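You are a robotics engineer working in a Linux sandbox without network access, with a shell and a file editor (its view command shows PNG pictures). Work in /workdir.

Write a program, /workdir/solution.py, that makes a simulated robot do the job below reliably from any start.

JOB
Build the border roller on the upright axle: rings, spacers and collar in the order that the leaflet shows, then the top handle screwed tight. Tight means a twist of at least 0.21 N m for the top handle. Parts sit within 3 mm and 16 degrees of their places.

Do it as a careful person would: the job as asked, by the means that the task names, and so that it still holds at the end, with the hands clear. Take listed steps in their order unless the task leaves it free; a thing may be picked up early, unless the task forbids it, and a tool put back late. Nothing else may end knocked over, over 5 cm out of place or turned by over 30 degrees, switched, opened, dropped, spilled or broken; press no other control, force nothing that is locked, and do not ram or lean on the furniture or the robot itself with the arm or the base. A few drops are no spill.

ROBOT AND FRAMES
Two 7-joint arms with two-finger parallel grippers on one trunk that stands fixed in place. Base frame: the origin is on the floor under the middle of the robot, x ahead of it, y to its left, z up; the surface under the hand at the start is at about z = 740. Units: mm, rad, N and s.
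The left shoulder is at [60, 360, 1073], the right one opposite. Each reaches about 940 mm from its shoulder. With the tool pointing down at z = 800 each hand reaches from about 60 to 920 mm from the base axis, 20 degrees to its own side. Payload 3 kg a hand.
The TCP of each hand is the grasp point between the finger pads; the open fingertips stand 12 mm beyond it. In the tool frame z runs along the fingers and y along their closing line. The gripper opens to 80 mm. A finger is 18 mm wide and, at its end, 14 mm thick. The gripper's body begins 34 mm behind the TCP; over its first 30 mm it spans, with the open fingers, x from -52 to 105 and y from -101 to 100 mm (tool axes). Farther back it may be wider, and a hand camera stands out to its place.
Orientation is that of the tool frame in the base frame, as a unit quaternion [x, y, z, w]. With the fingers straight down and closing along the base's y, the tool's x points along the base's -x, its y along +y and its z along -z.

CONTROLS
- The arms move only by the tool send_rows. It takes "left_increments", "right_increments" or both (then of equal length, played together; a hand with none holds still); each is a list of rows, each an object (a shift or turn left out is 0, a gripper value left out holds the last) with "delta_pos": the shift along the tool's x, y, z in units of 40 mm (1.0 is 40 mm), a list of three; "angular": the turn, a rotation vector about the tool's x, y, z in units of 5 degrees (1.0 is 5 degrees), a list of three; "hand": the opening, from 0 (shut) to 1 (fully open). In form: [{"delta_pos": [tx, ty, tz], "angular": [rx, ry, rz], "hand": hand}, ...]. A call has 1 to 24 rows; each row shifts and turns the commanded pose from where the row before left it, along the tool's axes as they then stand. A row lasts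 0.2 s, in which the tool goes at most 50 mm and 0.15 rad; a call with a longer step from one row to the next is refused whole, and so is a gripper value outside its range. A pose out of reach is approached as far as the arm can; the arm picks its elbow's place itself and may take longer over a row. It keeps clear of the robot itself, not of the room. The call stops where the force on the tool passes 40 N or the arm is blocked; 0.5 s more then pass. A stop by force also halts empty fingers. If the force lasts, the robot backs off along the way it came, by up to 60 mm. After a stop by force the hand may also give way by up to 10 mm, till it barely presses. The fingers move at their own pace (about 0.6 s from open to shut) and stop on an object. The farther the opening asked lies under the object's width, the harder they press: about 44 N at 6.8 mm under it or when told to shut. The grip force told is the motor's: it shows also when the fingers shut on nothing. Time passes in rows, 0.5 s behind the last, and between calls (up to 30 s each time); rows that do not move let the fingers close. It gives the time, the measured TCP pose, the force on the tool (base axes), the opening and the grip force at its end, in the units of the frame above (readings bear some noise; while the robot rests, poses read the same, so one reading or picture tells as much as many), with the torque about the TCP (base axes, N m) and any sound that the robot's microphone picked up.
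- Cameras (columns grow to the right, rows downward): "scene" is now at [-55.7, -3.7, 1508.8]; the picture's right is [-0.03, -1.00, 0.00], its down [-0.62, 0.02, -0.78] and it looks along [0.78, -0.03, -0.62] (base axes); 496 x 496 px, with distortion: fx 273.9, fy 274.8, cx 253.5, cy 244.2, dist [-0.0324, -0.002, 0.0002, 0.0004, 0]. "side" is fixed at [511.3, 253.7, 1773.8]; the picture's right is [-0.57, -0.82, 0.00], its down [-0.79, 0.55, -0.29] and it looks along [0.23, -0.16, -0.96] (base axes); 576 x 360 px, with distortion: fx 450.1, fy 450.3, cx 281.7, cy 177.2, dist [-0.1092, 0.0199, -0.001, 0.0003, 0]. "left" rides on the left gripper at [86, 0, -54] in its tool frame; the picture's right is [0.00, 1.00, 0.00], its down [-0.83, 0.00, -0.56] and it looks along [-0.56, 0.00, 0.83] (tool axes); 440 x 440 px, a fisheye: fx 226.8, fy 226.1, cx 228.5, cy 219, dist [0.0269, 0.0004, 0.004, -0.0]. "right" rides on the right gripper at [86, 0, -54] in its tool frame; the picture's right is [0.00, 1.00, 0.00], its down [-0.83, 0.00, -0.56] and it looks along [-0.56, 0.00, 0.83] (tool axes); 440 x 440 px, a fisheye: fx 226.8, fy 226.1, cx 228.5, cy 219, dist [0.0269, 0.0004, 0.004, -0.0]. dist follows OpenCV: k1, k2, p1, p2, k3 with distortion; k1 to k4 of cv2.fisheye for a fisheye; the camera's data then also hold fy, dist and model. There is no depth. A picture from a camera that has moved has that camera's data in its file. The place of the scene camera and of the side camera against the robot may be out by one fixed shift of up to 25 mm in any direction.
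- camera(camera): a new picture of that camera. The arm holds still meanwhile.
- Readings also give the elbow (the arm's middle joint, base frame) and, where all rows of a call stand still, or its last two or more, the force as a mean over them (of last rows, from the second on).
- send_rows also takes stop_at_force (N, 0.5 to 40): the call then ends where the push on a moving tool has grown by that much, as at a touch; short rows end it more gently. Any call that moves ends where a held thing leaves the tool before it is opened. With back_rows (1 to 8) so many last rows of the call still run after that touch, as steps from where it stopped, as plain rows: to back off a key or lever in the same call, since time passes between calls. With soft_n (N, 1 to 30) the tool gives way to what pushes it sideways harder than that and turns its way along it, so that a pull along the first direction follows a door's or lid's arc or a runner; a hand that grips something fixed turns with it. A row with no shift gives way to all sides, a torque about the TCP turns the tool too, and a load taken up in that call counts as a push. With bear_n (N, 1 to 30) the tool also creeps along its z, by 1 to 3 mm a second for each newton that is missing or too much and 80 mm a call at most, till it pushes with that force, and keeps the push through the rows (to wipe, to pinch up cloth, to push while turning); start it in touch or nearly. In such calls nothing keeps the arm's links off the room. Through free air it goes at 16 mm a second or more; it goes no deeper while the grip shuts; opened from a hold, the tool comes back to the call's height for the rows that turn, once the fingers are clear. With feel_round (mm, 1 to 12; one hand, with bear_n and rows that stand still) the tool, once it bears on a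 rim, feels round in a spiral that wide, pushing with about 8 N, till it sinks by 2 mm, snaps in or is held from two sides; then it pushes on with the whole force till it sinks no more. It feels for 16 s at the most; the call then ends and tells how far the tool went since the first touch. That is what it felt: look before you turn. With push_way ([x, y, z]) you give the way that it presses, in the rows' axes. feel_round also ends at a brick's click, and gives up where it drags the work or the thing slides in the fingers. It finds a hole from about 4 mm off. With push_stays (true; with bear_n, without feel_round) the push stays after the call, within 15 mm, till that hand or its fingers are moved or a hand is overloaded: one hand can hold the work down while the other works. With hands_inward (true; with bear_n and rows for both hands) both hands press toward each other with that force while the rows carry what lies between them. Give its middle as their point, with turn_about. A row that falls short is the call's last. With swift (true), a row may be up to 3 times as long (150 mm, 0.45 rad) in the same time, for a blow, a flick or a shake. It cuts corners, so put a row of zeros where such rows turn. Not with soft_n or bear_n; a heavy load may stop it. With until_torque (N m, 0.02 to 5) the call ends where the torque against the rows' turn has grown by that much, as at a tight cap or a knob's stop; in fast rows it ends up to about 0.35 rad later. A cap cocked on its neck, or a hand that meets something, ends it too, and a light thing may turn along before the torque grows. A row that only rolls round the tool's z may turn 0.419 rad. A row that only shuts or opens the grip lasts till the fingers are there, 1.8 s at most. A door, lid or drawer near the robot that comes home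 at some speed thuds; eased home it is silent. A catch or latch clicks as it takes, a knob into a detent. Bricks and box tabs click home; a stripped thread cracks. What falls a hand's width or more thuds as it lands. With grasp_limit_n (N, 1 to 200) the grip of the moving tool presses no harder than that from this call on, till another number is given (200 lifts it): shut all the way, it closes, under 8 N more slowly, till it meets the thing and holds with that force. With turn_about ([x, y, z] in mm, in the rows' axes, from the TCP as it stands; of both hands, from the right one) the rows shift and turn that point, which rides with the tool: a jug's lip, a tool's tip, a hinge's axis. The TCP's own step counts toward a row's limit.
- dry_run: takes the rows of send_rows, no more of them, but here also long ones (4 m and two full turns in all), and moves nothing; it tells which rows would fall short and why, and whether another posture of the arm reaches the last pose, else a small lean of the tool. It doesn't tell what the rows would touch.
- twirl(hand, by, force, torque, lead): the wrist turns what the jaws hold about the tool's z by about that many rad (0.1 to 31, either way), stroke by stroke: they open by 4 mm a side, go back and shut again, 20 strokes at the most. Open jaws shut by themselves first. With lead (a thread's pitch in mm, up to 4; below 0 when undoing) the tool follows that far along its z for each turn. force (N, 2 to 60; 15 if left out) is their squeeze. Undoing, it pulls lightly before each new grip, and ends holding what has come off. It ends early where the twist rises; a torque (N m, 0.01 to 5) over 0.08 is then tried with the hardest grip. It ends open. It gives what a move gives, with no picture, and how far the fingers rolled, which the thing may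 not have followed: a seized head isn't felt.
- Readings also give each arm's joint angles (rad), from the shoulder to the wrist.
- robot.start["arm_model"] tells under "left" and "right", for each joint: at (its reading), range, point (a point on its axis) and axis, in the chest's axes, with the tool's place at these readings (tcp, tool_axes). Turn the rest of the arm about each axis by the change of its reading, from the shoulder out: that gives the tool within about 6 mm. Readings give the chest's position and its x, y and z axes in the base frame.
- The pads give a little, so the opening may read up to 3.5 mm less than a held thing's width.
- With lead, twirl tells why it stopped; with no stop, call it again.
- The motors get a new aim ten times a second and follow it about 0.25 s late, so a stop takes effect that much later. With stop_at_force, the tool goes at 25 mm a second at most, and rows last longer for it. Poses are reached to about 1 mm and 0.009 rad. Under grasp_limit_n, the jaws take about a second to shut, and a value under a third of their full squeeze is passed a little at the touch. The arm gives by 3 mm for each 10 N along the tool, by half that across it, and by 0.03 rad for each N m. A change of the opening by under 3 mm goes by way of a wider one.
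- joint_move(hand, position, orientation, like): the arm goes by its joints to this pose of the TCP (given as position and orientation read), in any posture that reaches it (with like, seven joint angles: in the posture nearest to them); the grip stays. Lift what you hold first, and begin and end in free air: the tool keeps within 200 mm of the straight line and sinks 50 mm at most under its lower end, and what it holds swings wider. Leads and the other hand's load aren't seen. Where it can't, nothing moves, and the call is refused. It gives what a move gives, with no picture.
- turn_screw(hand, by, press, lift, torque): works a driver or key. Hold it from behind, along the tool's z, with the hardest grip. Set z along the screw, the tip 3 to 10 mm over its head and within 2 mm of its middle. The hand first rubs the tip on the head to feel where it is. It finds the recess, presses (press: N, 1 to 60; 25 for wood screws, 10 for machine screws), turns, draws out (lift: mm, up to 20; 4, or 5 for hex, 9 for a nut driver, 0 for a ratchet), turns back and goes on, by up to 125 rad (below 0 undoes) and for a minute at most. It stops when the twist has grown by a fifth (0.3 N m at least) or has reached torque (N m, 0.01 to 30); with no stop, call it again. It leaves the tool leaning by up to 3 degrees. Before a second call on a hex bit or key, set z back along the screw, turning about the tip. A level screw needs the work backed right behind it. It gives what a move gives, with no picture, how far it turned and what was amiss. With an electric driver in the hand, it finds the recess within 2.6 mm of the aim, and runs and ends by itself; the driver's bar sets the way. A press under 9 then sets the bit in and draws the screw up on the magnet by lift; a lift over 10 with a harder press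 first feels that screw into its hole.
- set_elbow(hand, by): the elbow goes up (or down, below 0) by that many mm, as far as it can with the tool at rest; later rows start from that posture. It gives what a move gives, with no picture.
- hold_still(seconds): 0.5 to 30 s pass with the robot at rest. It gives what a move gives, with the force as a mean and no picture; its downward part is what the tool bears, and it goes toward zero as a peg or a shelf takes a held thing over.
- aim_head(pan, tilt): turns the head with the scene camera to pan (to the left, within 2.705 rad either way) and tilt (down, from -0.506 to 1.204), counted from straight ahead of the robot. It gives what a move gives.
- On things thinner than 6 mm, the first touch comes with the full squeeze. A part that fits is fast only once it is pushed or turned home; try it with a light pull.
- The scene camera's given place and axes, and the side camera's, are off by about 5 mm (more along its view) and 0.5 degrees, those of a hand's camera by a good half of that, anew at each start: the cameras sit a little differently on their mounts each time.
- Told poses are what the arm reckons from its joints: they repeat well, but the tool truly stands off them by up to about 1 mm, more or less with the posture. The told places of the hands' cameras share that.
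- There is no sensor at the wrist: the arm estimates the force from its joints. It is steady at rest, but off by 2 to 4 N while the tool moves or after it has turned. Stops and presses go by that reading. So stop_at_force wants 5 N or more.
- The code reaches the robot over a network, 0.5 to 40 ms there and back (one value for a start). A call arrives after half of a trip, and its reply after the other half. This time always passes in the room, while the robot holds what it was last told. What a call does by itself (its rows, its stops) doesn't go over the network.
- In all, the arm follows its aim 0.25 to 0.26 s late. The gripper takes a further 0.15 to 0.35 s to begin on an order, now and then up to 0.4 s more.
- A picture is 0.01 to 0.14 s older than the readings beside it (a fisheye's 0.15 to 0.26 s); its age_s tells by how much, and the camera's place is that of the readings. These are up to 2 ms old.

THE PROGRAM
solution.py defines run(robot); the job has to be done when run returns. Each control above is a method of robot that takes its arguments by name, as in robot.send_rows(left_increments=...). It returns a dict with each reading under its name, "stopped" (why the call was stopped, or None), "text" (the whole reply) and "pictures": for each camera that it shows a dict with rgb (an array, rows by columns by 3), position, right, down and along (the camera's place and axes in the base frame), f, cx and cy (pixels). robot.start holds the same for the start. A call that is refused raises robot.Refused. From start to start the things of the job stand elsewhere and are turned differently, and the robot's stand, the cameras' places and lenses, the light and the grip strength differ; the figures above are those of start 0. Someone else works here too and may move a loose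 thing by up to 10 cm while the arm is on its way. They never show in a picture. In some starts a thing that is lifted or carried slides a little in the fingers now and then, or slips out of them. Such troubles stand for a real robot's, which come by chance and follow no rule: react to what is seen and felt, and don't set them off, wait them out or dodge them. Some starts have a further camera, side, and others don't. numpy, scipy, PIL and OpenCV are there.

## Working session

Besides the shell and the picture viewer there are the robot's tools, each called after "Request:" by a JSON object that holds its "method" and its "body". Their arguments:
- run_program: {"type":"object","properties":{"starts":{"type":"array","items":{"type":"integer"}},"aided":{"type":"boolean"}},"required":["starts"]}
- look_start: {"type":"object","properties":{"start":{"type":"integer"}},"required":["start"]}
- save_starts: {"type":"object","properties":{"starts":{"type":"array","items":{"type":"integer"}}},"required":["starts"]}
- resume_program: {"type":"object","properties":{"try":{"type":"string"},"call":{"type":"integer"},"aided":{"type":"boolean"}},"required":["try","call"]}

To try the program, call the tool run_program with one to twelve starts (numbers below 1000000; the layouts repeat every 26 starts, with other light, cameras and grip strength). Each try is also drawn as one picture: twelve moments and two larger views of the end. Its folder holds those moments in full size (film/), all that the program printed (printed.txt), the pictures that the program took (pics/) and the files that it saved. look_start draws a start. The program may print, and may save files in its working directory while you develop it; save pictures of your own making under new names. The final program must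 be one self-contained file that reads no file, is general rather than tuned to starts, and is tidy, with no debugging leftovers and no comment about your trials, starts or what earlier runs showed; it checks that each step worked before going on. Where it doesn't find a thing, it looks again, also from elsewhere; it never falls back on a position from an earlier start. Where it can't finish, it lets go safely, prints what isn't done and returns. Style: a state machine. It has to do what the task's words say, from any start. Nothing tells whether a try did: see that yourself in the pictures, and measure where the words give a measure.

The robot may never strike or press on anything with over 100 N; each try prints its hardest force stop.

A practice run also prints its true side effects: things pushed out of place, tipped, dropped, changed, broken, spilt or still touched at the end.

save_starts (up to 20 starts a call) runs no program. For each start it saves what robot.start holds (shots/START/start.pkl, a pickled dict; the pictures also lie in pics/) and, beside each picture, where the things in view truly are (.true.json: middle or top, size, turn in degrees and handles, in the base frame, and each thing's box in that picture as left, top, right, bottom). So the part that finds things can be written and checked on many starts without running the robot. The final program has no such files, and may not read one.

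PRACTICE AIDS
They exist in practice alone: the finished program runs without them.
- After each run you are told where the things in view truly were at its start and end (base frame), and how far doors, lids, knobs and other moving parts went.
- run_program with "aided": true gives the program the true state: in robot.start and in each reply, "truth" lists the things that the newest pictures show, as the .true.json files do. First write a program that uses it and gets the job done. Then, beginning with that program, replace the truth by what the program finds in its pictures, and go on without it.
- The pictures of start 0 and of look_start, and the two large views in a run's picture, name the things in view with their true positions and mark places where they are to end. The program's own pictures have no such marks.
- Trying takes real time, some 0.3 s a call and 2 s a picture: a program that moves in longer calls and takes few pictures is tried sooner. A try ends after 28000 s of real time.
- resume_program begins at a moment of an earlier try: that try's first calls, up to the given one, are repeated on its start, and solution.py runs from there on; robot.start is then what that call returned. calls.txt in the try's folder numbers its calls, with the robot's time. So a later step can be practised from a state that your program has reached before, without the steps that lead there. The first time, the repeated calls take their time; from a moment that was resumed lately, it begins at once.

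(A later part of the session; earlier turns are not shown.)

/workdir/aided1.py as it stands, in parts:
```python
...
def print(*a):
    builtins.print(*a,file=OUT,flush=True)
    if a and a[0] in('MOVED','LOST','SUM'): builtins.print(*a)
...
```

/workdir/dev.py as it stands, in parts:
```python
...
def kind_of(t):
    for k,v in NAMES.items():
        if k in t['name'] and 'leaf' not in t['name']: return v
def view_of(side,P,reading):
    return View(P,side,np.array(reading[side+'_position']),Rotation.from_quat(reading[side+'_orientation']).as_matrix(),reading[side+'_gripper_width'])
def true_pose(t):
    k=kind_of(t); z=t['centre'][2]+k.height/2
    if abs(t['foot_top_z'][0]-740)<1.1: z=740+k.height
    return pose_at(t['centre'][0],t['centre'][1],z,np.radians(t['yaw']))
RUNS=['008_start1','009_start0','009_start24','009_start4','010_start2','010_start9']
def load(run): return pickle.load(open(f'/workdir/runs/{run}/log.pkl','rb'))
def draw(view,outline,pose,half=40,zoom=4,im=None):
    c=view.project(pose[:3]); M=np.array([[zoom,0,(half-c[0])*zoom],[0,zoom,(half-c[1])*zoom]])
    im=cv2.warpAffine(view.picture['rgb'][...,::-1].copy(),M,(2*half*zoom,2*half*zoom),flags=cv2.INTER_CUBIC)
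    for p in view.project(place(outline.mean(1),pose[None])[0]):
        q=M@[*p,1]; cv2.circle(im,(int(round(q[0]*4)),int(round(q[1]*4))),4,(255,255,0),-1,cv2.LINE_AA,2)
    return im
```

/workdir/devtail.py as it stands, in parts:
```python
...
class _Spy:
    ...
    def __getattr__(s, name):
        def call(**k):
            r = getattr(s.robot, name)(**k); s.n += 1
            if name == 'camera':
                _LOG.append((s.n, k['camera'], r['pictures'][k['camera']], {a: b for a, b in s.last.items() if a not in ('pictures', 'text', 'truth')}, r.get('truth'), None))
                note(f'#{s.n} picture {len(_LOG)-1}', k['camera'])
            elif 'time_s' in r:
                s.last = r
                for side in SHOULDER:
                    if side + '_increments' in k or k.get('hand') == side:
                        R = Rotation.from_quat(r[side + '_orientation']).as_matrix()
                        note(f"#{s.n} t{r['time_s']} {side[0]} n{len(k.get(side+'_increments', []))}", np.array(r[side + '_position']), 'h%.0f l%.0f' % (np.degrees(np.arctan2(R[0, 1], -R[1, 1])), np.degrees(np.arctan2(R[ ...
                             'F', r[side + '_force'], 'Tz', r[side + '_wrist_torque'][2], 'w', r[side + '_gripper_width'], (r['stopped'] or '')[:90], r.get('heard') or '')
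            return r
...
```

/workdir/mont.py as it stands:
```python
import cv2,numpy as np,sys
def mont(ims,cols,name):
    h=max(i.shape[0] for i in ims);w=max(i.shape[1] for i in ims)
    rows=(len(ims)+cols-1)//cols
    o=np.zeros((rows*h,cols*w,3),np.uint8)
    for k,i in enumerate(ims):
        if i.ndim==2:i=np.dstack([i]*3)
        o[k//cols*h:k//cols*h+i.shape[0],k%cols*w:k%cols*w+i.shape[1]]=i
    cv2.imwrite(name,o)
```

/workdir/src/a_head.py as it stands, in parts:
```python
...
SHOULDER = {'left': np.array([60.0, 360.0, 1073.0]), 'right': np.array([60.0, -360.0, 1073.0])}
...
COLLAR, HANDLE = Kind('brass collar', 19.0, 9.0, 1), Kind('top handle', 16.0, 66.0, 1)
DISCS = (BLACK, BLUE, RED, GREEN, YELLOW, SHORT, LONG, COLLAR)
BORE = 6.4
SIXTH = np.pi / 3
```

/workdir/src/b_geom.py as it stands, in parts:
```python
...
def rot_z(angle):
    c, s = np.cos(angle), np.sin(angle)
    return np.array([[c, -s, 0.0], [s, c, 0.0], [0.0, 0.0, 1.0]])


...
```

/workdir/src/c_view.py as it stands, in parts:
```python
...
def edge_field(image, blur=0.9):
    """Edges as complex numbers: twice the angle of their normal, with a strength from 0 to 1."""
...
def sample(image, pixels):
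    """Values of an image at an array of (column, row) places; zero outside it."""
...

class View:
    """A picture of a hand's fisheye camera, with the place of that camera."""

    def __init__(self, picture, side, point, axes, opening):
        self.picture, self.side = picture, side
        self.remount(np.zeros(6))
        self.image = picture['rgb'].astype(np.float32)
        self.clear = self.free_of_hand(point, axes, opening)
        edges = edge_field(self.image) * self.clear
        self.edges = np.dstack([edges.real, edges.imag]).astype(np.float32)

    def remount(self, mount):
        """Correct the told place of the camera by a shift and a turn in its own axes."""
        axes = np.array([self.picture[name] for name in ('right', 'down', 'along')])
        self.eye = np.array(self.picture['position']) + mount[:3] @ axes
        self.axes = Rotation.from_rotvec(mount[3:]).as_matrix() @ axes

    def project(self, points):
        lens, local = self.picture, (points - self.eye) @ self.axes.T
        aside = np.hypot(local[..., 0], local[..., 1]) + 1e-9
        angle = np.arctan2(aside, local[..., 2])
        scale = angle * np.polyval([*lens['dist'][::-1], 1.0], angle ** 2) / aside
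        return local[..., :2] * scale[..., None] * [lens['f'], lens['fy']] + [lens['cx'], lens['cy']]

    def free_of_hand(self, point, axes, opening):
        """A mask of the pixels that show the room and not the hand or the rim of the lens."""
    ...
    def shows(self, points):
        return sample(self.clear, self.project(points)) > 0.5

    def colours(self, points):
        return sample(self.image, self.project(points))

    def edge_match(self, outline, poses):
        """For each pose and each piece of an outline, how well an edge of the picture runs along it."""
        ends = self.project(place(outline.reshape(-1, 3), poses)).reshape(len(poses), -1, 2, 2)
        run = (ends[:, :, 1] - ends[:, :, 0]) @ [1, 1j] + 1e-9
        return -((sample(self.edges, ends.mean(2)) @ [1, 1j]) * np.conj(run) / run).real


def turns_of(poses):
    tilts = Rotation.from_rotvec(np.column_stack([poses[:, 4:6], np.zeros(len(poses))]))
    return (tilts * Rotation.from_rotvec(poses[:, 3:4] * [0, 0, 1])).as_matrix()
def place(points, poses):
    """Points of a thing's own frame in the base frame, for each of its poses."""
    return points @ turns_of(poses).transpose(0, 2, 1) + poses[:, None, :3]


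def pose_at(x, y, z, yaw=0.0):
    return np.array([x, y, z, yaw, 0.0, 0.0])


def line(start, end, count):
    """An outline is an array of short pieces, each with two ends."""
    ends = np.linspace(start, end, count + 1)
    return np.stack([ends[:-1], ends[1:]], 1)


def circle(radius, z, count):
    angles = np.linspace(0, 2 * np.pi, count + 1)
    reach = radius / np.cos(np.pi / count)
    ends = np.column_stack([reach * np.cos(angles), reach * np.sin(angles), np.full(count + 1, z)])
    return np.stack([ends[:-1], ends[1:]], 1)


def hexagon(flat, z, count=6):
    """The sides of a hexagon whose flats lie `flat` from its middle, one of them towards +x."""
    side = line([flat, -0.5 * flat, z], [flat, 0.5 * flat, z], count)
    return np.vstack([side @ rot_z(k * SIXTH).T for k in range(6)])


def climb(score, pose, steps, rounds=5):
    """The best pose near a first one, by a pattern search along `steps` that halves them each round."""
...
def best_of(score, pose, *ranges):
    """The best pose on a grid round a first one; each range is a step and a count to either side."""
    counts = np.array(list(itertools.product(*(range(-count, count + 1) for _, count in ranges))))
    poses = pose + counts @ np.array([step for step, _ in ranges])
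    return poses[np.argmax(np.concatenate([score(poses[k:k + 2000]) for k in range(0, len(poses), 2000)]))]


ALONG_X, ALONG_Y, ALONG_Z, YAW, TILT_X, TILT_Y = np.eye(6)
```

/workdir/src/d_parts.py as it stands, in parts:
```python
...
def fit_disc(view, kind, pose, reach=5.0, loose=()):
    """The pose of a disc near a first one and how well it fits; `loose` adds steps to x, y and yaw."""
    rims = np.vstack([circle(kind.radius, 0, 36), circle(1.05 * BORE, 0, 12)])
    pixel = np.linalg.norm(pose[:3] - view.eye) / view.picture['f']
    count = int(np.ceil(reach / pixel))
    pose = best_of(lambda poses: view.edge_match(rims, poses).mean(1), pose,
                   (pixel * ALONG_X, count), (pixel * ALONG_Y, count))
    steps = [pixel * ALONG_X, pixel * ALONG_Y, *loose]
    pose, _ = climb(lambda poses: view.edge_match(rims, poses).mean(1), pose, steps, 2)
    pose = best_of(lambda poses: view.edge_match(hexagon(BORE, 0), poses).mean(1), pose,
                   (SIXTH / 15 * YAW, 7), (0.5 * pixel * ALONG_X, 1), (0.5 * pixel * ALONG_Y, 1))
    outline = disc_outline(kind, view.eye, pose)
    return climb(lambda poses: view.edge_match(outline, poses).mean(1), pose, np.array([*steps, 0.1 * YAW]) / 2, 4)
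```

```bash
cd /workdir; grep -v picture runs/013_start3/out.txt | cut -c1-130 | head -20; cat >> dev.py <<'E'
SURV=[f'013_start{k}' for k in (3,5,6,7,8,10,11,12)]
def true_fits(v,truth,maxtan=1.2):
    out=[]
    for t in truth:
        k=kind_of(t)
        if k in (None,HANDLE) or t['centre'][2]>760 or t['tilt']>3: continue
        p=true_pose(t); d=p[:3]-v.eye
        if np.hypot(*d[:2])>maxtan*-d[2] or not v.shows(place(circle(k.radius,0,12)[:,0],p[None])).all(): continue
        q,s=fit_disc(v,k,p,8)
        out.append(dict(kind=k,true=p,fit=q,score=s,px=v.project(q[:3]),dist=np.linalg.norm(d)))
    return out
E
cat > t4.py <<'E'
from dev import *
M=pickle.load(open('v/mounts.pkl','rb'))
for run in SURV:
    L=load(run)
    for side in SHOULDER:
        I=[i for i,l in enumerate(L) if l[1]==side]
        V=[view_of(*L[i][1:4]) for i in I]; O=[true_fits(v,L[i][4]) for v,i in zip(V,I)]
        use=[0,1,3,5,6,8,10]
        def res(m,use=use):
            for v in V: v.remount(m)
            return np.concatenate([(V[j].project(o['true'][:3])-o['px']) for j in use for o in O[j]])
        r=least_squares(res,np.zeros(6),loss='soft_l1',f_scale=0.5,x_scale=[1,1,1,.003,.003,.003]); M[run,side]=r.x
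        print(run,side,r.x[:3],np.degrees(r.x[3:]),' '.join(str(np.round(np.median(res(r.x,[j]).reshape(-1,2),0),1)) if O[j] else '-' for j in range(11)))
pickle.dump(M,open('v/mounts.pkl','wb'))
E
python3 t4.py
```

```text
#1 t1.4 l n4 [ 690.8  259.7 1040.5] h-180 l0 F [-0.1, 1.1, 1.1] Tz -0.18 w 80.0  
err [ 0.8 -0.3  0.5] [ 0.1  0.1 -0. ]
#4 t5.4 l n12 [ 690.7  260.4 1040.1] h90 l0 F [-2.8, 1.5, 0.8] Tz -0.03 w 80.0  
err [0.7 0.4 0.1] [ 0.2 -0.  -0.2]
#7 t9.4 l n12 [ 720.   299.6 1030. ] h-0 l34 F [-2.7, 2.3, 2.0] Tz -0.15 w 80.0  
err [ 0.  -0.4  0. ] [ 0.1  0.  -0.2]
#13 t12.7 l n3 [ 829.1  279.1 1021.2] h0 l45 F [-3.3, 2.1, 1.1] Tz -0.28 w 80.0  
err [-0.9 -0.9  1.2] [-0.  -0.2  0.1]
#16 t15.3 l n5 [ 740.1  110.6 1030.1] h-26 l34 F [-1.6, 2.2, 2.2] Tz -0.11 w 80.0  
err [0.1 0.6 0.1] [0.1 0.1 0.2]
#19 t17.6 l n3 [738.5  19.7 984.9] h-15 l30 F [-2.7, 2.7, 1.8] Tz -0.11 w 80.0  
err [ 0.2 -0.4 -0.1] [-0.1 -0.  -0.1]
#25 t21.1 l n4 [738.6   0.9 985.1] h14 l30 F [-2.8, 3.1, 1.1] Tz -0.21 w 80.0  
err [0.4 0.6 0.1] [ 0.  -0.1  0.1]
#28 t25.2 l n11 [ 739.6  400.3 1020. ] h-0 l20 F [-2.2, 1.1, 1.6] Tz 0.0 w 80.0  
err [-0.4  0.3  0. ] [-0.1 -0.1 -0.1]
#29 t26.3 r n3 [ 690.1 -260.7 1040.5] h180 l0 F [0.8, -0.4, 1.8] Tz -0.08 w 80.0  
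err [ 0.1 -0.7  0.5] [-0.   0.1 -0.1]
#32 t30.3 r n12 [ 689.7 -260.5 1040.3] h-90 l0 F [0.6, 1.6, -1.0] Tz -0.06 w 80.0  
err [-0.3 -0.5  0.3] [-0.2 -0.   0.3]
013_start3 left [ 0.81  3.67 -2.18] [-0.57  0.23  0.06] [-0.2 -1.5] [-1.  -0.5] [-0.7  0.8] [-0.1  0.3] [-0.1  0.3] [0.5 0.2] [0.4 0.3] [-0.7  0.1] [0.1 0.2] [0.1 0.2] [-0.2  0.2]
013_start3 right [1.05 3.32 3.29] [ 0.12  0.   -0.08] [-0.6 -0. ] [ 0.1 -0. ] [0.5 0.9] [0.3 0.1] [0.2 0.1] [-0.7 -0.5] [-0.1  0. ] [ 0.9 -0.1] [-0.   0.1] [0.  0.1] [ 0.1 -0. ]
013_start5 left [ 1.14 -0.84 -1.31] [-0.   -0.08 -0.21] [ 0.1 -0. ] [-0.3 -0.2] [0.6 0. ] [-0.1 -0. ] [-0.1 -0.1] [0.1 0.1] [0.2 0.1] [-0.9  0.6] [-0.1  0. ] [-0.1  0. ] [-0.1 -0.1]
013_start5 right [ 2.35 -0.16  3.73] [ 0.42  0.1  -0.05] [-1.1  0.2] [-0.2 -0.5] [0.8 0.8] [ 0.3 -0. ] [0.3 0. ] [0.4 0.2] [0.1 0. ] [ 0.3 -0.2] [0.2 0.1] [0.2 0.1] [ 0.1 -0.1]
013_start6 left [ 0.42 -0.38  4.85] [ 0.18  0.11 -0.07] [0.1 0.7] [0.4 0.1] [-0.8  0.7] [ 0.1 -0. ] [0. 0.] [-0.1 -0.2] [ 0.  -0.1] [-0.3  1.7] [-0.1 -0.1] [-0.1 -0.1] [-0.  -0.1]
013_start6 right [0.5  1.61 2.41] [0.16 0.05 0.16] [0.6 0.4] [-0.   0.8] [0.6 0.7] [-0.2 -0. ] [-0.2  0. ] [ 0.  -0.7] [ 0.  -0.3] [ 1.1 -0.5] [-0.1 -0. ] [-0.1 -0. ] [-0.1 -0.1]
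013_start7 left [ 2.04  3.55 -3.91] [-0.03  0.2  -0.09] [-0.6  0.1] [-0.1  0.3] [-0.5  0.8] [ 0. -0.] [ 0.  -0.1] [ 0.4 -0.1] [ 0.  -0.1] [-0.4  0.3] [ 0.  -0.3] [ 0.  -0.3] [0.1 0.2]
013_start7 right [-0.46  0.45 -1.37] [-0.02  0.22 -0.02] [ 0.6 -0.3] [0.5 0.4] [0.9 0.8] [-0.2  0.1] [-0.1  0.2] [-0.2 -0. ] [-0.1 -0.3] [-0.3  0.1] [-0.   0.1] [-0.1 -0. ] [-0.   0.3]
013_start8 left [0.55 1.69 3.58] [ 0.34 -0.1   0.37] [ 0.3 -0.3] [ 0.1 -0.3] [-0.6  0.6] [-0.1  0.1] [-0.   0.2] [-0.   0.2] [0.  0.2] [-0.7  0.2] [-0.   0.1] [-0.   0.1] [-0.1 -0.2]
013_start8 right [3.09 0.26 2.77] [ 0.27  0.23 -0.02] [0.2 0.7] [0.  0.4] [0.4 1. ] [-0.2 -0.1] [-0.2 -0.1] [ 0.1 -0.3] [ 0.  -0.1] [0.7 0.8] [ 0.1 -0.1] [-0.1 -0.2] [-0.1 -0.1]
013_start10 left [ 1.69  1.37 -5.9 ] [ 0.28 -0.1   0.12] [0.1 0.2] [0.3 0.4] [0.9 0.5] [0.1 0. ] [0.1 0. ] [-0.3  0.1] [-0.1 -0.2] [-1.3  1.3] [-0.3 -0.1] [-0.3 -0. ] [ 0.1 -0.2]
013_start10 right [ 3.86 -2.98  1.99] [ 0.37 -0.09  0.21] [-0.8  0.5] [-0.7 -0.1] [0.3 0.7] [ 0.1 -0.2] [ 0.1 -0.2] [ 0.2 -0.2] [0.2 0.1] [ 1.1 -0.2] [ 0.3 -0. ] [ 0.3 -0. ] [ 0.1 -0.3]
013_start11 left [0.86 2.   2.11] [0.01 0.12 0.13] [0.9 0.1] [ 0.4 -0.3] [-0.3  1.2] [-0.1 -0.1] [-0.2 -0.1] [-0.3 -0. ] [-0.   0.3] [0.4 0.3] [-0.4  0.2] [-0.3  0.2] [-0.1  0. ]
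013_start11 right [3.35 5.41 3.23] [-0.16  0.19  0.2 ] [ 1.5 -0.9] [1.2 0.3] [-0.3  0.3] [-0.2  0.2] [-0.1  0.2] [-0.3 -0.3] [-0.2 -0. ] [0.2 0.8] [-0.3  0. ] [-0.3 -0. ] [0.  0.4]
013_start12 left [3.78 1.17 0.52] [-0.37  0.21  0.18] [ 0.2 -0. ] [ 0.1 -0.1] [-0.7  0.1] [-0.1  0.2] [-0.1  0.3] [-0.1 -0.2] [0.1 0. ] [-0.5 -0.2] [ 0.  -0.1] [ 0.  -0.1] [-0.1  0.1]
013_start12 right [0.96 3.9  1.58] [-0.1   0.23  0.13] [1.8 0.4] [0.9 1.2] [0.5 1. ] [-0.1  0.1] [-0.4 -0.1] [-0.1 -0.2] [-0.1 -0.6] [-0.3 -0.3] [-0.3 -0.4] [-0.2 -0.3] [-0.3  0.1]
```

```bash
cd /workdir
python3 - <<'E'
from dev import *
M=pickle.load(open('v/mounts.pkl','rb')); ims=[]
for run,i in [('013_start3',6),('013_start5',17),('013_start7',8)]:
    l=load(run)[i]; v=view_of(*l[1:4]); v.remount(M[run,l[1]])
    p=np.array(l[3][l[1]+'_position']); R=Rotation.from_quat(l[3][l[1]+'_orientation']).as_matrix()
    for s in (1,-1):
        c=v.project(p+R@[0,s*52,0]); Z=8; A=np.array([[Z,0,(40-c[0])*Z],[0,Z,(40-c[1])*Z]])
        im=cv2.warpAffine((255*(v.image[...,::-1]/255)**0.6).astype(np.uint8),A,(640,640),flags=cv2.INTER_CUBIC)
        for x in (9,-9):
            for y in (40,54):
                for z in (12,-8):
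                    q=A@[*v.project(p+R@[x,s*y,z]),1]; cv2.circle(im,(int(q[0]),int(q[1])),3,(0,0,255) if x>0 else (255,0,0),-1); cv2.putText(im,f'{y},{z}',(int(q[0])+3,int(q[1])),0,.4,(0,255,255),1)
        ims.append(im)
mont(ims[0::2]+ims[1::2],3,'v/a.png')
E
```

```text
(no output)
```

View /workdir/v/a.png

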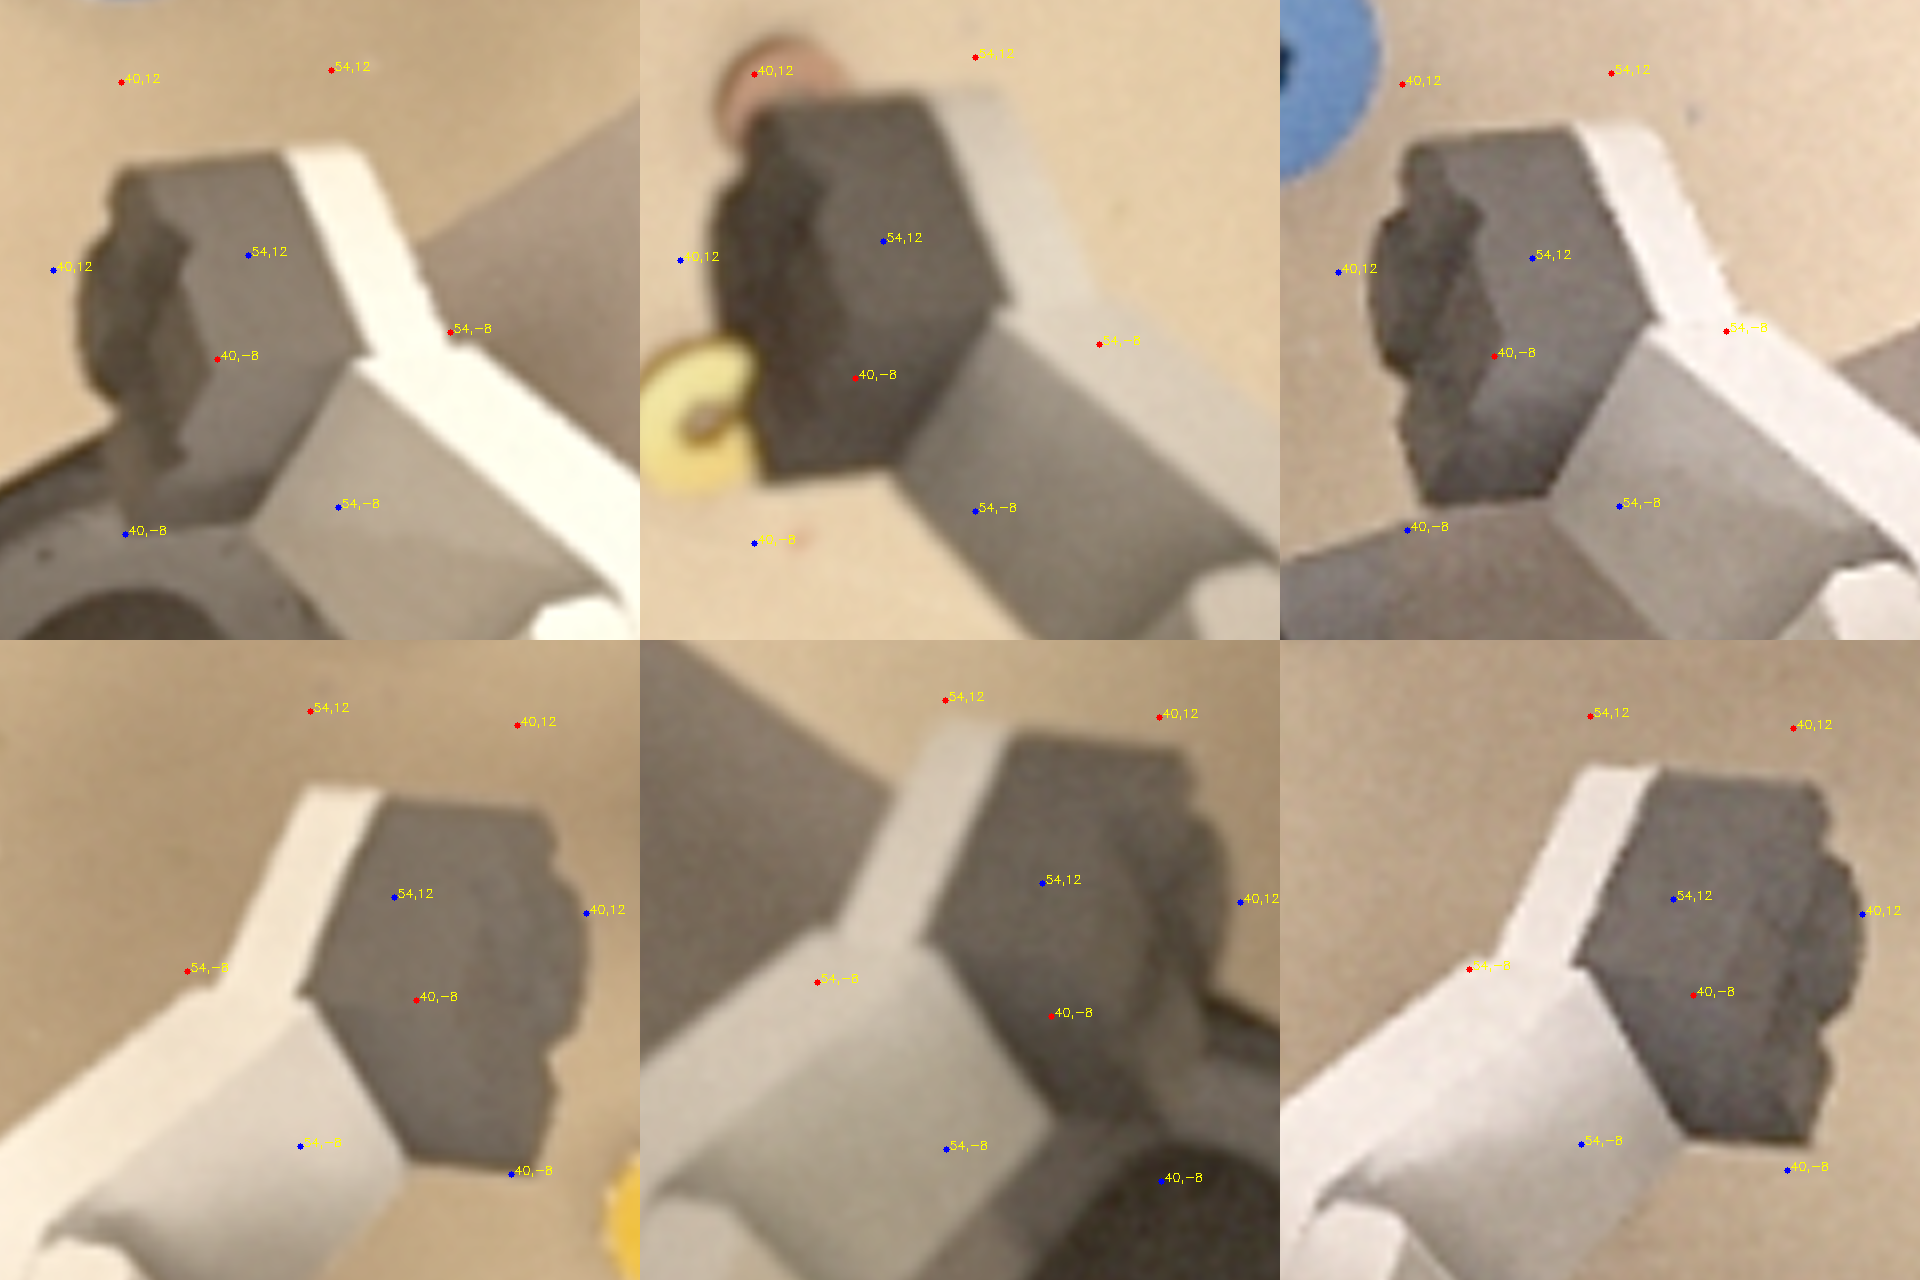

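```bash
cd /workdir && cat > t5.py <<'E'
from dev import *
M=pickle.load(open('v/mounts.pkl','rb'))
def pads(d,w=80):
    xp,zt,zb,y1,y0=d; y1+=w/2; y0+=w/2
    c=[[xp,y0,zt],[xp,y1,zt],[xp,y1,zb],[-xp,y1,zb],[-xp,y0,zb]]
    o=np.vstack([line(np.array(a)*.9+np.array(b)*.1,np.array(a)*.1+np.array(b)*.9,8) for a,b in zip(c,c[1:])])
    return np.vstack([o,o*[1,-1,1]])
def raw(l):
    v=view_of(*l[1:4]); e=edge_field(v.image); v.edges=np.dstack([e.real,e.imag]).astype(np.float32)
    v.p=np.array(l[3][l[1]+'_position']); v.R=Rotation.from_quat(l[3][l[1]+'_orientation']).as_matrix(); v.w=l[3][l[1]+'_gripper_width']
    v.eye=(v.eye-v.p)@v.R; v.axes=v.axes@v.R
    return v
def fit(v,d):
    o=pads(d,v.w); s=lambda P:v.edge_match(o,P).mean(1)
    a=v.axes[2]; u=lambda x:np.r_[x,0,0,0]
    p=best_of(s,np.zeros(6),(u(v.axes[0])*.8,11),(u(v.axes[1])*.8,11),(u(a)*2.5,4))
    return climb(s,p,[u(v.axes[0])*.4,u(v.axes[1])*.4,u(a),0.004*TILT_X,0.004*YAW],4)
if __name__=='__main__':
    V={}
    for run in SURV:
        L=load(run)
        for side in SHOULDER: V[run,side]=[raw(l) for l in L if l[1]==side]
    l=V['013_start3','left'][6]; print(l.eye,l.axes)
    d=np.array([7,8,-9,10.5,1.]); S=[V[k][6] for k in V]
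    for it in range(5):
        F=[fit(v,d) for v in S]; print(d,np.mean([f[1] for f in F]),np.mean([f[0] for f in F],0))
        d,_=climb(lambda D:np.array([np.mean([v.edge_match(pads(x),f[0][None]).mean() for v,f in zip(S,F)]) for x in D]),d,np.eye(5)[:4]*0.4,2)
    for k in V:
        F=[fit(v,d) for v in V[k]]; P=np.array([f[0] for f in F])
        print(k,np.median(P,0)[:3],np.degrees(np.median(P,0)[3:5]),P.std(0)[:3],np.round([f[1] for f in F],2), -M[k][:3]@V[k][0].axes)
E
time python3 t5.py
```

```text
[ 86.43   0.11 -53.93] [[ 0.    1.    0.  ]
 [-0.83  0.   -0.56]
 [-0.56 -0.    0.83]]
[ 7.   8.  -9.  10.5  1. ] 0.5672077242191511 [ 0.22 -0.61  3.32 -0.   -0.    0.  ]
[ 9.6  6.  -8.   8.9  1. ] 0.835184736801826 [ 1.08 -0.7   2.65  0.   -0.    0.  ]
[ 9.6  6.  -8.   8.9  1. ] 0.835184736801826 [ 1.08 -0.7   2.65  0.   -0.    0.  ]
[ 9.6  6.  -8.   8.9  1. ] 0.835184736801826 [ 1.08 -0.7   2.65  0.   -0.    0.  ]
[ 9.6  6.  -8.   8.9  1. ] 0.835184736801826 [ 1.08 -0.7   2.65  0.   -0.    0.  ]
('013_start3', 'left') [-1.07  0.76  4.39] [ 0.2  -0.17] [0.22 0.22 0.2 ] [0.9  0.85 0.88 0.88 0.88 0.88 0.86 0.86 0.86 0.85 0.89] [ 1.8  -0.81  3.87]
('013_start3', 'right') [ 3.93 -0.05  1.22] [-0.17  0.03] [0.22 0.37 0.13] [0.87 0.85 0.8  0.81 0.81 0.9  0.84 0.87 0.87 0.87 0.85] [ 4.59 -1.04 -0.85]
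('013_start5', 'left') [-1.36 -0.8   3.28] [-0.11  0.26] [0.32 0.2  0.18] [0.88 0.86 0.88 0.88 0.88 0.89 0.86 0.86 0.85 0.85 0.87] [-1.43 -1.14  0.61]
('013_start5', 'right') [ 2.6  -1.6   0.74] [-0.09  0.  ] [0.16 0.41 0.12] [0.89 0.84 0.82 0.82 0.82 0.88 0.79 0.81 0.82 0.82 0.8 ] [ 1.97 -2.36 -3.17]
('013_start6', 'left') [ 2.84  0.45 -0.71] [-0.2  -0.03] [0.23 0.17 0.25] [0.88 0.86 0.88 0.88 0.87 0.88 0.85 0.84 0.85 0.85 0.88] [ 2.41 -0.42 -4.23]
('013_start6', 'right') [2.02 0.75 2.17] [ 0.23 -0.06] [0.45 0.24 0.26] [0.87 0.87 0.81 0.8  0.8  0.89 0.87 0.88 0.89 0.88 0.87] [ 2.69 -0.5  -1.1 ]
('013_start7', 'left') [ 0.41 -0.4   7.12] [-0.03 -0.03] [0.17 0.21 0.16] [0.89 0.85 0.89 0.89 0.89 0.87 0.78 0.87 0.87 0.87 0.84] [ 0.73 -2.05  5.23]
('013_start7', 'right') [-1.78  2.    3.82] [-0.23 -0.14] [0.36 0.55 0.18] [0.86 0.85 0.83 0.84 0.85 0.89 0.82 0.82 0.81 0.82 0.86] [-0.4   0.45  1.39]
('013_start8', 'left') [ 3.15 -1.    1.19] [ 0.26 -0.17] [0.24 0.28 0.15] [0.88 0.84 0.87 0.87 0.87 0.87 0.86 0.84 0.84 0.83 0.87] [ 3.41 -0.55 -2.01]
('013_start8', 'right') [ 1.84 -1.7   1.31] [-0.17 -0.11] [0.46 0.38 0.2 ] [0.91 0.87 0.85 0.86 0.86 0.9  0.86 0.88 0.88 0.88 0.85] [ 1.78 -3.08 -2.15]
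('013_start10', 'left') [-1.94 -1.61  8.81] [0.03 0.11] [0.23 0.29 0.17] [0.9  0.82 0.88 0.88 0.88 0.86 0.8  0.87 0.85 0.85 0.85] [-2.18 -1.68  5.65]
('013_start10', 'right') [-1.09 -2.75  0.72] [ 0.11 -0.06] [0.45 0.21 0.23] [0.92 0.87 0.86 0.87 0.87 0.88 0.79 0.87 0.87 0.87 0.84] [-1.34 -3.86 -3.32]
('013_start11', 'left') [1.78 0.11 1.5 ] [ 0.32 -0.09] [0.19 0.34 0.25] [0.88 0.86 0.86 0.86 0.87 0.86 0.84 0.85 0.86 0.85 0.86] [ 2.84 -0.85 -0.62]
('013_start11', 'right') [ 3.51 -2.39  1.94] [0.4 0. ] [0.21 0.39 0.15] [0.88 0.86 0.86 0.86 0.85 0.89 0.84 0.84 0.84 0.83 0.85] [ 6.3  -3.34  0.37]
('013_start12', 'left') [ 0.   -2.85  2.05] [ 0.   -0.23] [0.2  0.23 0.14] [0.89 0.88 0.86 0.86 0.86 0.87 0.84 0.85 0.85 0.84 0.88] [ 1.27 -3.77  0.23]
('013_start12', 'right') [2.6  0.31 2.88] [-0.03 -0.14] [0.43 0.35 0.23] [0.87 0.86 0.81 0.83 0.82 0.88 0.86 0.87 0.87 0.88 0.85] [ 4.11 -0.95  0.9 ]
real	0m35.345s
user	0m32.039s
sys	0m3.767s
```

```bash
cd /workdir && python3 - <<'E'
import re
s=open('src/c_view.py').read()
old=s[s.index('class View:'):s.index('    def project(self')]
new='''class View:
    """A picture of a hand's fisheye camera, whose true place is `shift` (its own axes) off the told one."""

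    def __init__(self, picture, shift, point, axes, opening):
        self.picture, self.image = picture, picture['rgb'].astype(np.float32)
        self.axes = np.array([picture[name] for name in ('right', 'down', 'along')])
        self.eye = np.array(picture['position']) + shift @ self.axes
        self.clear = self.free_of_hand(point, axes, opening)
        edges = edge_field(self.image)
        self.edges = np.dstack([edges.real, edges.imag]).astype(np.float32)

'''
s=s.replace(old,new)
s+='''

def camera_shift(view, point, axes, opening):
    """How far a camera sits off its assumed place, from where its own finger pads show; and the fit."""
    inner, outer = opening / 2 + 1, opening / 2 + 8.9
    corners = np.array([[9.3, inner, 8.7], [9.3, outer, 8.7], [9.3, outer, -5.3], [-9.9, outer, -5.3], [-9.9, inner, -5.3]])
    pad = np.vstack([line(a + (b - a) / 10, b + (a - b) / 10, 8) for a, b in zip(corners, corners[1:])])
    outline = np.vstack([pad, pad * [1, -1, 1]]) @ axes.T
    right, down, along = np.hstack([view.axes, np.zeros((3, 3))])
    score = view.matcher(outline)
    pose = best_of(score, pose_at(*point), (0.9 * right, 11), (0.9 * down, 11), (3 * along, 4))
    pose, fit = climb(score, pose, [0.4 * right, 0.4 * down, along], 4)
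    return view.axes @ (point - pose[:3]), fit
'''
s=s.replace('''        return -((sample(self.edges, ends.mean(2)) @ [1, 1j]) * np.conj(run) / run).real
''','''        return -((sample(self.edges, ends.mean(2)) @ [1, 1j]) * np.conj(run) / run).real

    def matcher(self, outline):
        return lambda poses: self.edge_match(outline, poses).mean(1)
''')
open('src/c_view.py','w').write(s)
s=open('src/d_parts.py').read()
s=s.replace('lambda poses: view.edge_match(rims, poses).mean(1)','view.matcher(rims)').replace('lambda poses: view.edge_match(hexagon(BORE, 0), poses).mean(1)','view.matcher(hexagon(BORE, 0))').replace('lambda poses: view.edge_match(outline, poses).mean(1)','view.matcher(outline)')
open('src/d_parts.py','w').write(s)
s=open('dev.py').read()
s=s[:s.index('def view_of')]+'''def hand_of(side,reading):
    return np.array(reading[side+'_position']),Rotation.from_quat(reading[side+'_orientation']).as_matrix(),reading[side+'_gripper_width']
_SH={}
def shift_of(run,side):
    if (run,side) not in _SH:
        L=[l for l in load(run) if l[1]==side][:4]
        _SH[run,side]=np.median([camera_shift(View(l[2],np.zeros(3),*hand_of(side,l[3])),*hand_of(side,l[3]))[0] for l in L],0)
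    return _SH[run,side]
def view_of(run,l):
    return View(l[2],shift_of(run,l[1]),*hand_of(l[1],l[3]))
'''+s[s.index('def true_pose'):]
s=s.replace("def load(run): return","import functools\n@functools.lru_cache(3)\ndef load(run): return")
open('dev.py','w').write(s)
E
cat > t6.py <<'E'
from dev import *
rows=[]
for run in SURV+RUNS:
    for i,l in enumerate(load(run)):
        if run in RUNS and l[0] not in('survey','hover','near'): continue
        if run in SURV and i%11 in (2,4,7,9): continue
        v=view_of(run,l)
        for o in true_fits(v,l[4],1.3):
            k=o['kind']; q=o['fit']
            face=np.vstack([circle(r,0,24)[:,0] for r in np.linspace(10,k.radius-3.5,3)])
            back=np.vstack([circle(k.radius+r,-k.height,24)[:,0] for r in (14,20,26)])
            f=place(face,q[None])[0]; b=place(back,q[None])[0]; b=b[v.shows(b)]
            rows.append(dict(o,kind=k.name,run=run,i=i,tag=l[0],face=np.median(v.colours(f),0),back=np.median(v.colours(b),0),white=np.median(v.image[400:425,170:270].reshape(-1,3),0)))
pickle.dump(rows,open('v/rows.pkl','wb'))
E
time python3 t6.py; python3 - <<'E'
from dev import *
R=pickle.load(open('v/rows.pkl','rb'))
for k in DISCS:
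    r=[x for x in R if x['kind']==k.name]
    F=np.log((np.array([x['face'] for x in r])+8)/(np.array([x['back'] for x in r])+8))
    X=np.column_stack([F[:,1],F[:,0]-F[:,1],F[:,2]-F[:,1]])
    print(k.name,len(r),'lum',np.percentile(X[:,0],[0,3,50,97,100]),'r-g',np.percentile(X[:,1],[0,3,50,97,100]),'b-g',np.percentile(X[:,2],[0,3,50,97,100]),'score',np.percentile([x['score'] for x in r],[0,3,50]))
r=[x for x in R if x['run'] in SURV]
for j in (0,1,3,5,6,8,10):
    e=np.array([(x['fit']-x['true'])[:2] for x in r if x['i']%11==j]); print(j,len(e),np.percentile(np.linalg.norm(e,axis=1),[50,90,100]))
for tag in('hover','near'):
    e=np.array([(x['fit']-x['true'])[:2] for x in R if x['tag']==tag and x['dist']<190]); print(tag,len(e),np.percentile(np.linalg.norm(e,axis=1),[50,90,100]))
E
```

```text
black ring 116 lum [-1.26 -1.22 -1.04 -0.89 -0.87] r-g [-0.1  -0.08 -0.06 -0.04 -0.01] b-g [0.16 0.16 0.19 0.22 0.22] score [0.54 0.56 0.6 ]
blue ring 119 lum [-0.48 -0.43 -0.35 -0.23 -0.15] r-g [-0.69 -0.68 -0.58 -0.44 -0.18] b-g [0.25 0.54 0.62 0.68 0.7 ] score [0.26 0.64 0.74]
red ring 125 lum [-1.06 -0.88 -0.75 -0.69 -0.54] r-g [0.69 0.71 0.82 0.92 0.93] b-g [-0.04 -0.04  0.    0.03  0.05] score [0.64 0.65 0.71]
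green ring 104 lum [-0.34 -0.32 -0.12 -0.09 -0.06] r-g [-0.78 -0.75 -0.71 -0.49 -0.25] b-g [-0.45 -0.41 -0.38 -0.34 -0.21] score [0.19 0.55 0.66]
yellow ring 98 lum [-0.2  -0.1   0.08  0.12  0.13] r-g [-0.09 -0.06  0.1   0.15  0.17] b-g [-1.22 -1.15 -0.95 -0.52 -0.36] score [0.65 0.67 0.71]
short brown spacer 244 lum [-1.25 -0.93 -0.59 -0.37 -0.29] r-g [0.14 0.17 0.28 0.34 0.38] b-g [-0.41 -0.28 -0.12  0.    0.03] score [0.15 0.46 0.61]
long white spacer 250 lum [-0.3   0.13  0.31  0.4   0.46] r-g [-0.21 -0.19 -0.11 -0.06 -0.01] b-g [-0.02  0.1   0.16  0.25  0.33] score [0.07 0.58 0.74]
brass collar 82 lum [-0.52 -0.5  -0.08  0.39  0.44] r-g [-0.21 -0.18  0.12  0.2   0.23] b-g [-0.92 -0.78 -0.62  0.27  0.31] score [0.57 0.61 0.7 ]
0 103 [ 2.06  3.52 10.16]
1 89 [1.74 3.48 9.77]
3 103 [1.55 3.18 9.46]
5 64 [ 1.51  5.03 10.45]
6 145 [1.37 3.1  7.75]
8 131 [1.28 2.75 4.31]
10 132 [1.45 2.62 4.25]
hover 61 [1.16 2.07 2.94]
near 72 [0.72 1.54 2.07]
real	0m24.584s
user	0m23.619s
sys	0m1.243s
```

```bash
cd /workdir && cat > t7.py <<'E'
from dev import *
ims=[]
def hm(af=12,fh=12):
    v=np.vstack([line([af,af*.577,-2],[af,af*.577,-66+fh],8)@rot_z(k*SIXTH).T for k in range(6)])
    return np.vstack([hexagon(af,0,4),circle(16,-66+fh,24),circle(16,-66,24),v])
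for run,i,half in [('010_start9',75,70),('010_start9',82,70),('010_start9',83,70),('010_start9',85,70)]:
    l=load(run)[i]; v=view_of(run,l); t=[t for t in l[4] if kind_of(t)==HANDLE][0]; print(t)
    p=true_pose(t); p[3]+=np.pi/2 *0
    mid=p.copy(); 
    ims.append(draw(v,hm()+[0,0,25],p-25*ALONG_Z,60,4))
hold=np.vstack([line([32,-32,0],[32,32,0],8)@rot_z(k*np.pi/2).T for k in range(4)]+[circle(32,46,30),circle(19,72,24),circle(4,203,8),hexagon(6,186,2)])
for run,i in [('013_start3',8),('013_start5',21),('013_start7',6),('010_start9',33)]:
    l=load(run)[i]; v=view_of(run,l)
    ims.append(draw(v,hold-[0,0,60],pose_at(777,10,804),60,4))
mont(ims,4,'v/a.png')
E
python3 t7.py
```

```text
{'name': 'top handle', 'centre': [745.0, -351.0, 773.0], 'size': [32.0, 32.0, 66.0], 'yaw': 107.0, 'tilt': 0, 'foot_top_z': [740.0, 806.0]}
{'name': 'top handle', 'centre': [745.0, -351.0, 773.0], 'size': [32.0, 32.0, 66.0], 'yaw': 107.0, 'tilt': 0, 'foot_top_z': [740.0, 806.0]}
{'name': 'top handle', 'centre': [745.0, -351.0, 773.0], 'size': [32.0, 32.0, 66.0], 'yaw': 107.0, 'tilt': 0, 'foot_top_z': [740.0, 806.0]}
{'name': 'top handle', 'centre': [746.0, -351.0, 802.0], 'size': [32.0, 32.0, 66.0], 'yaw': 107.0, 'tilt': 0, 'foot_top_z': [769.0, 835.0]}
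```

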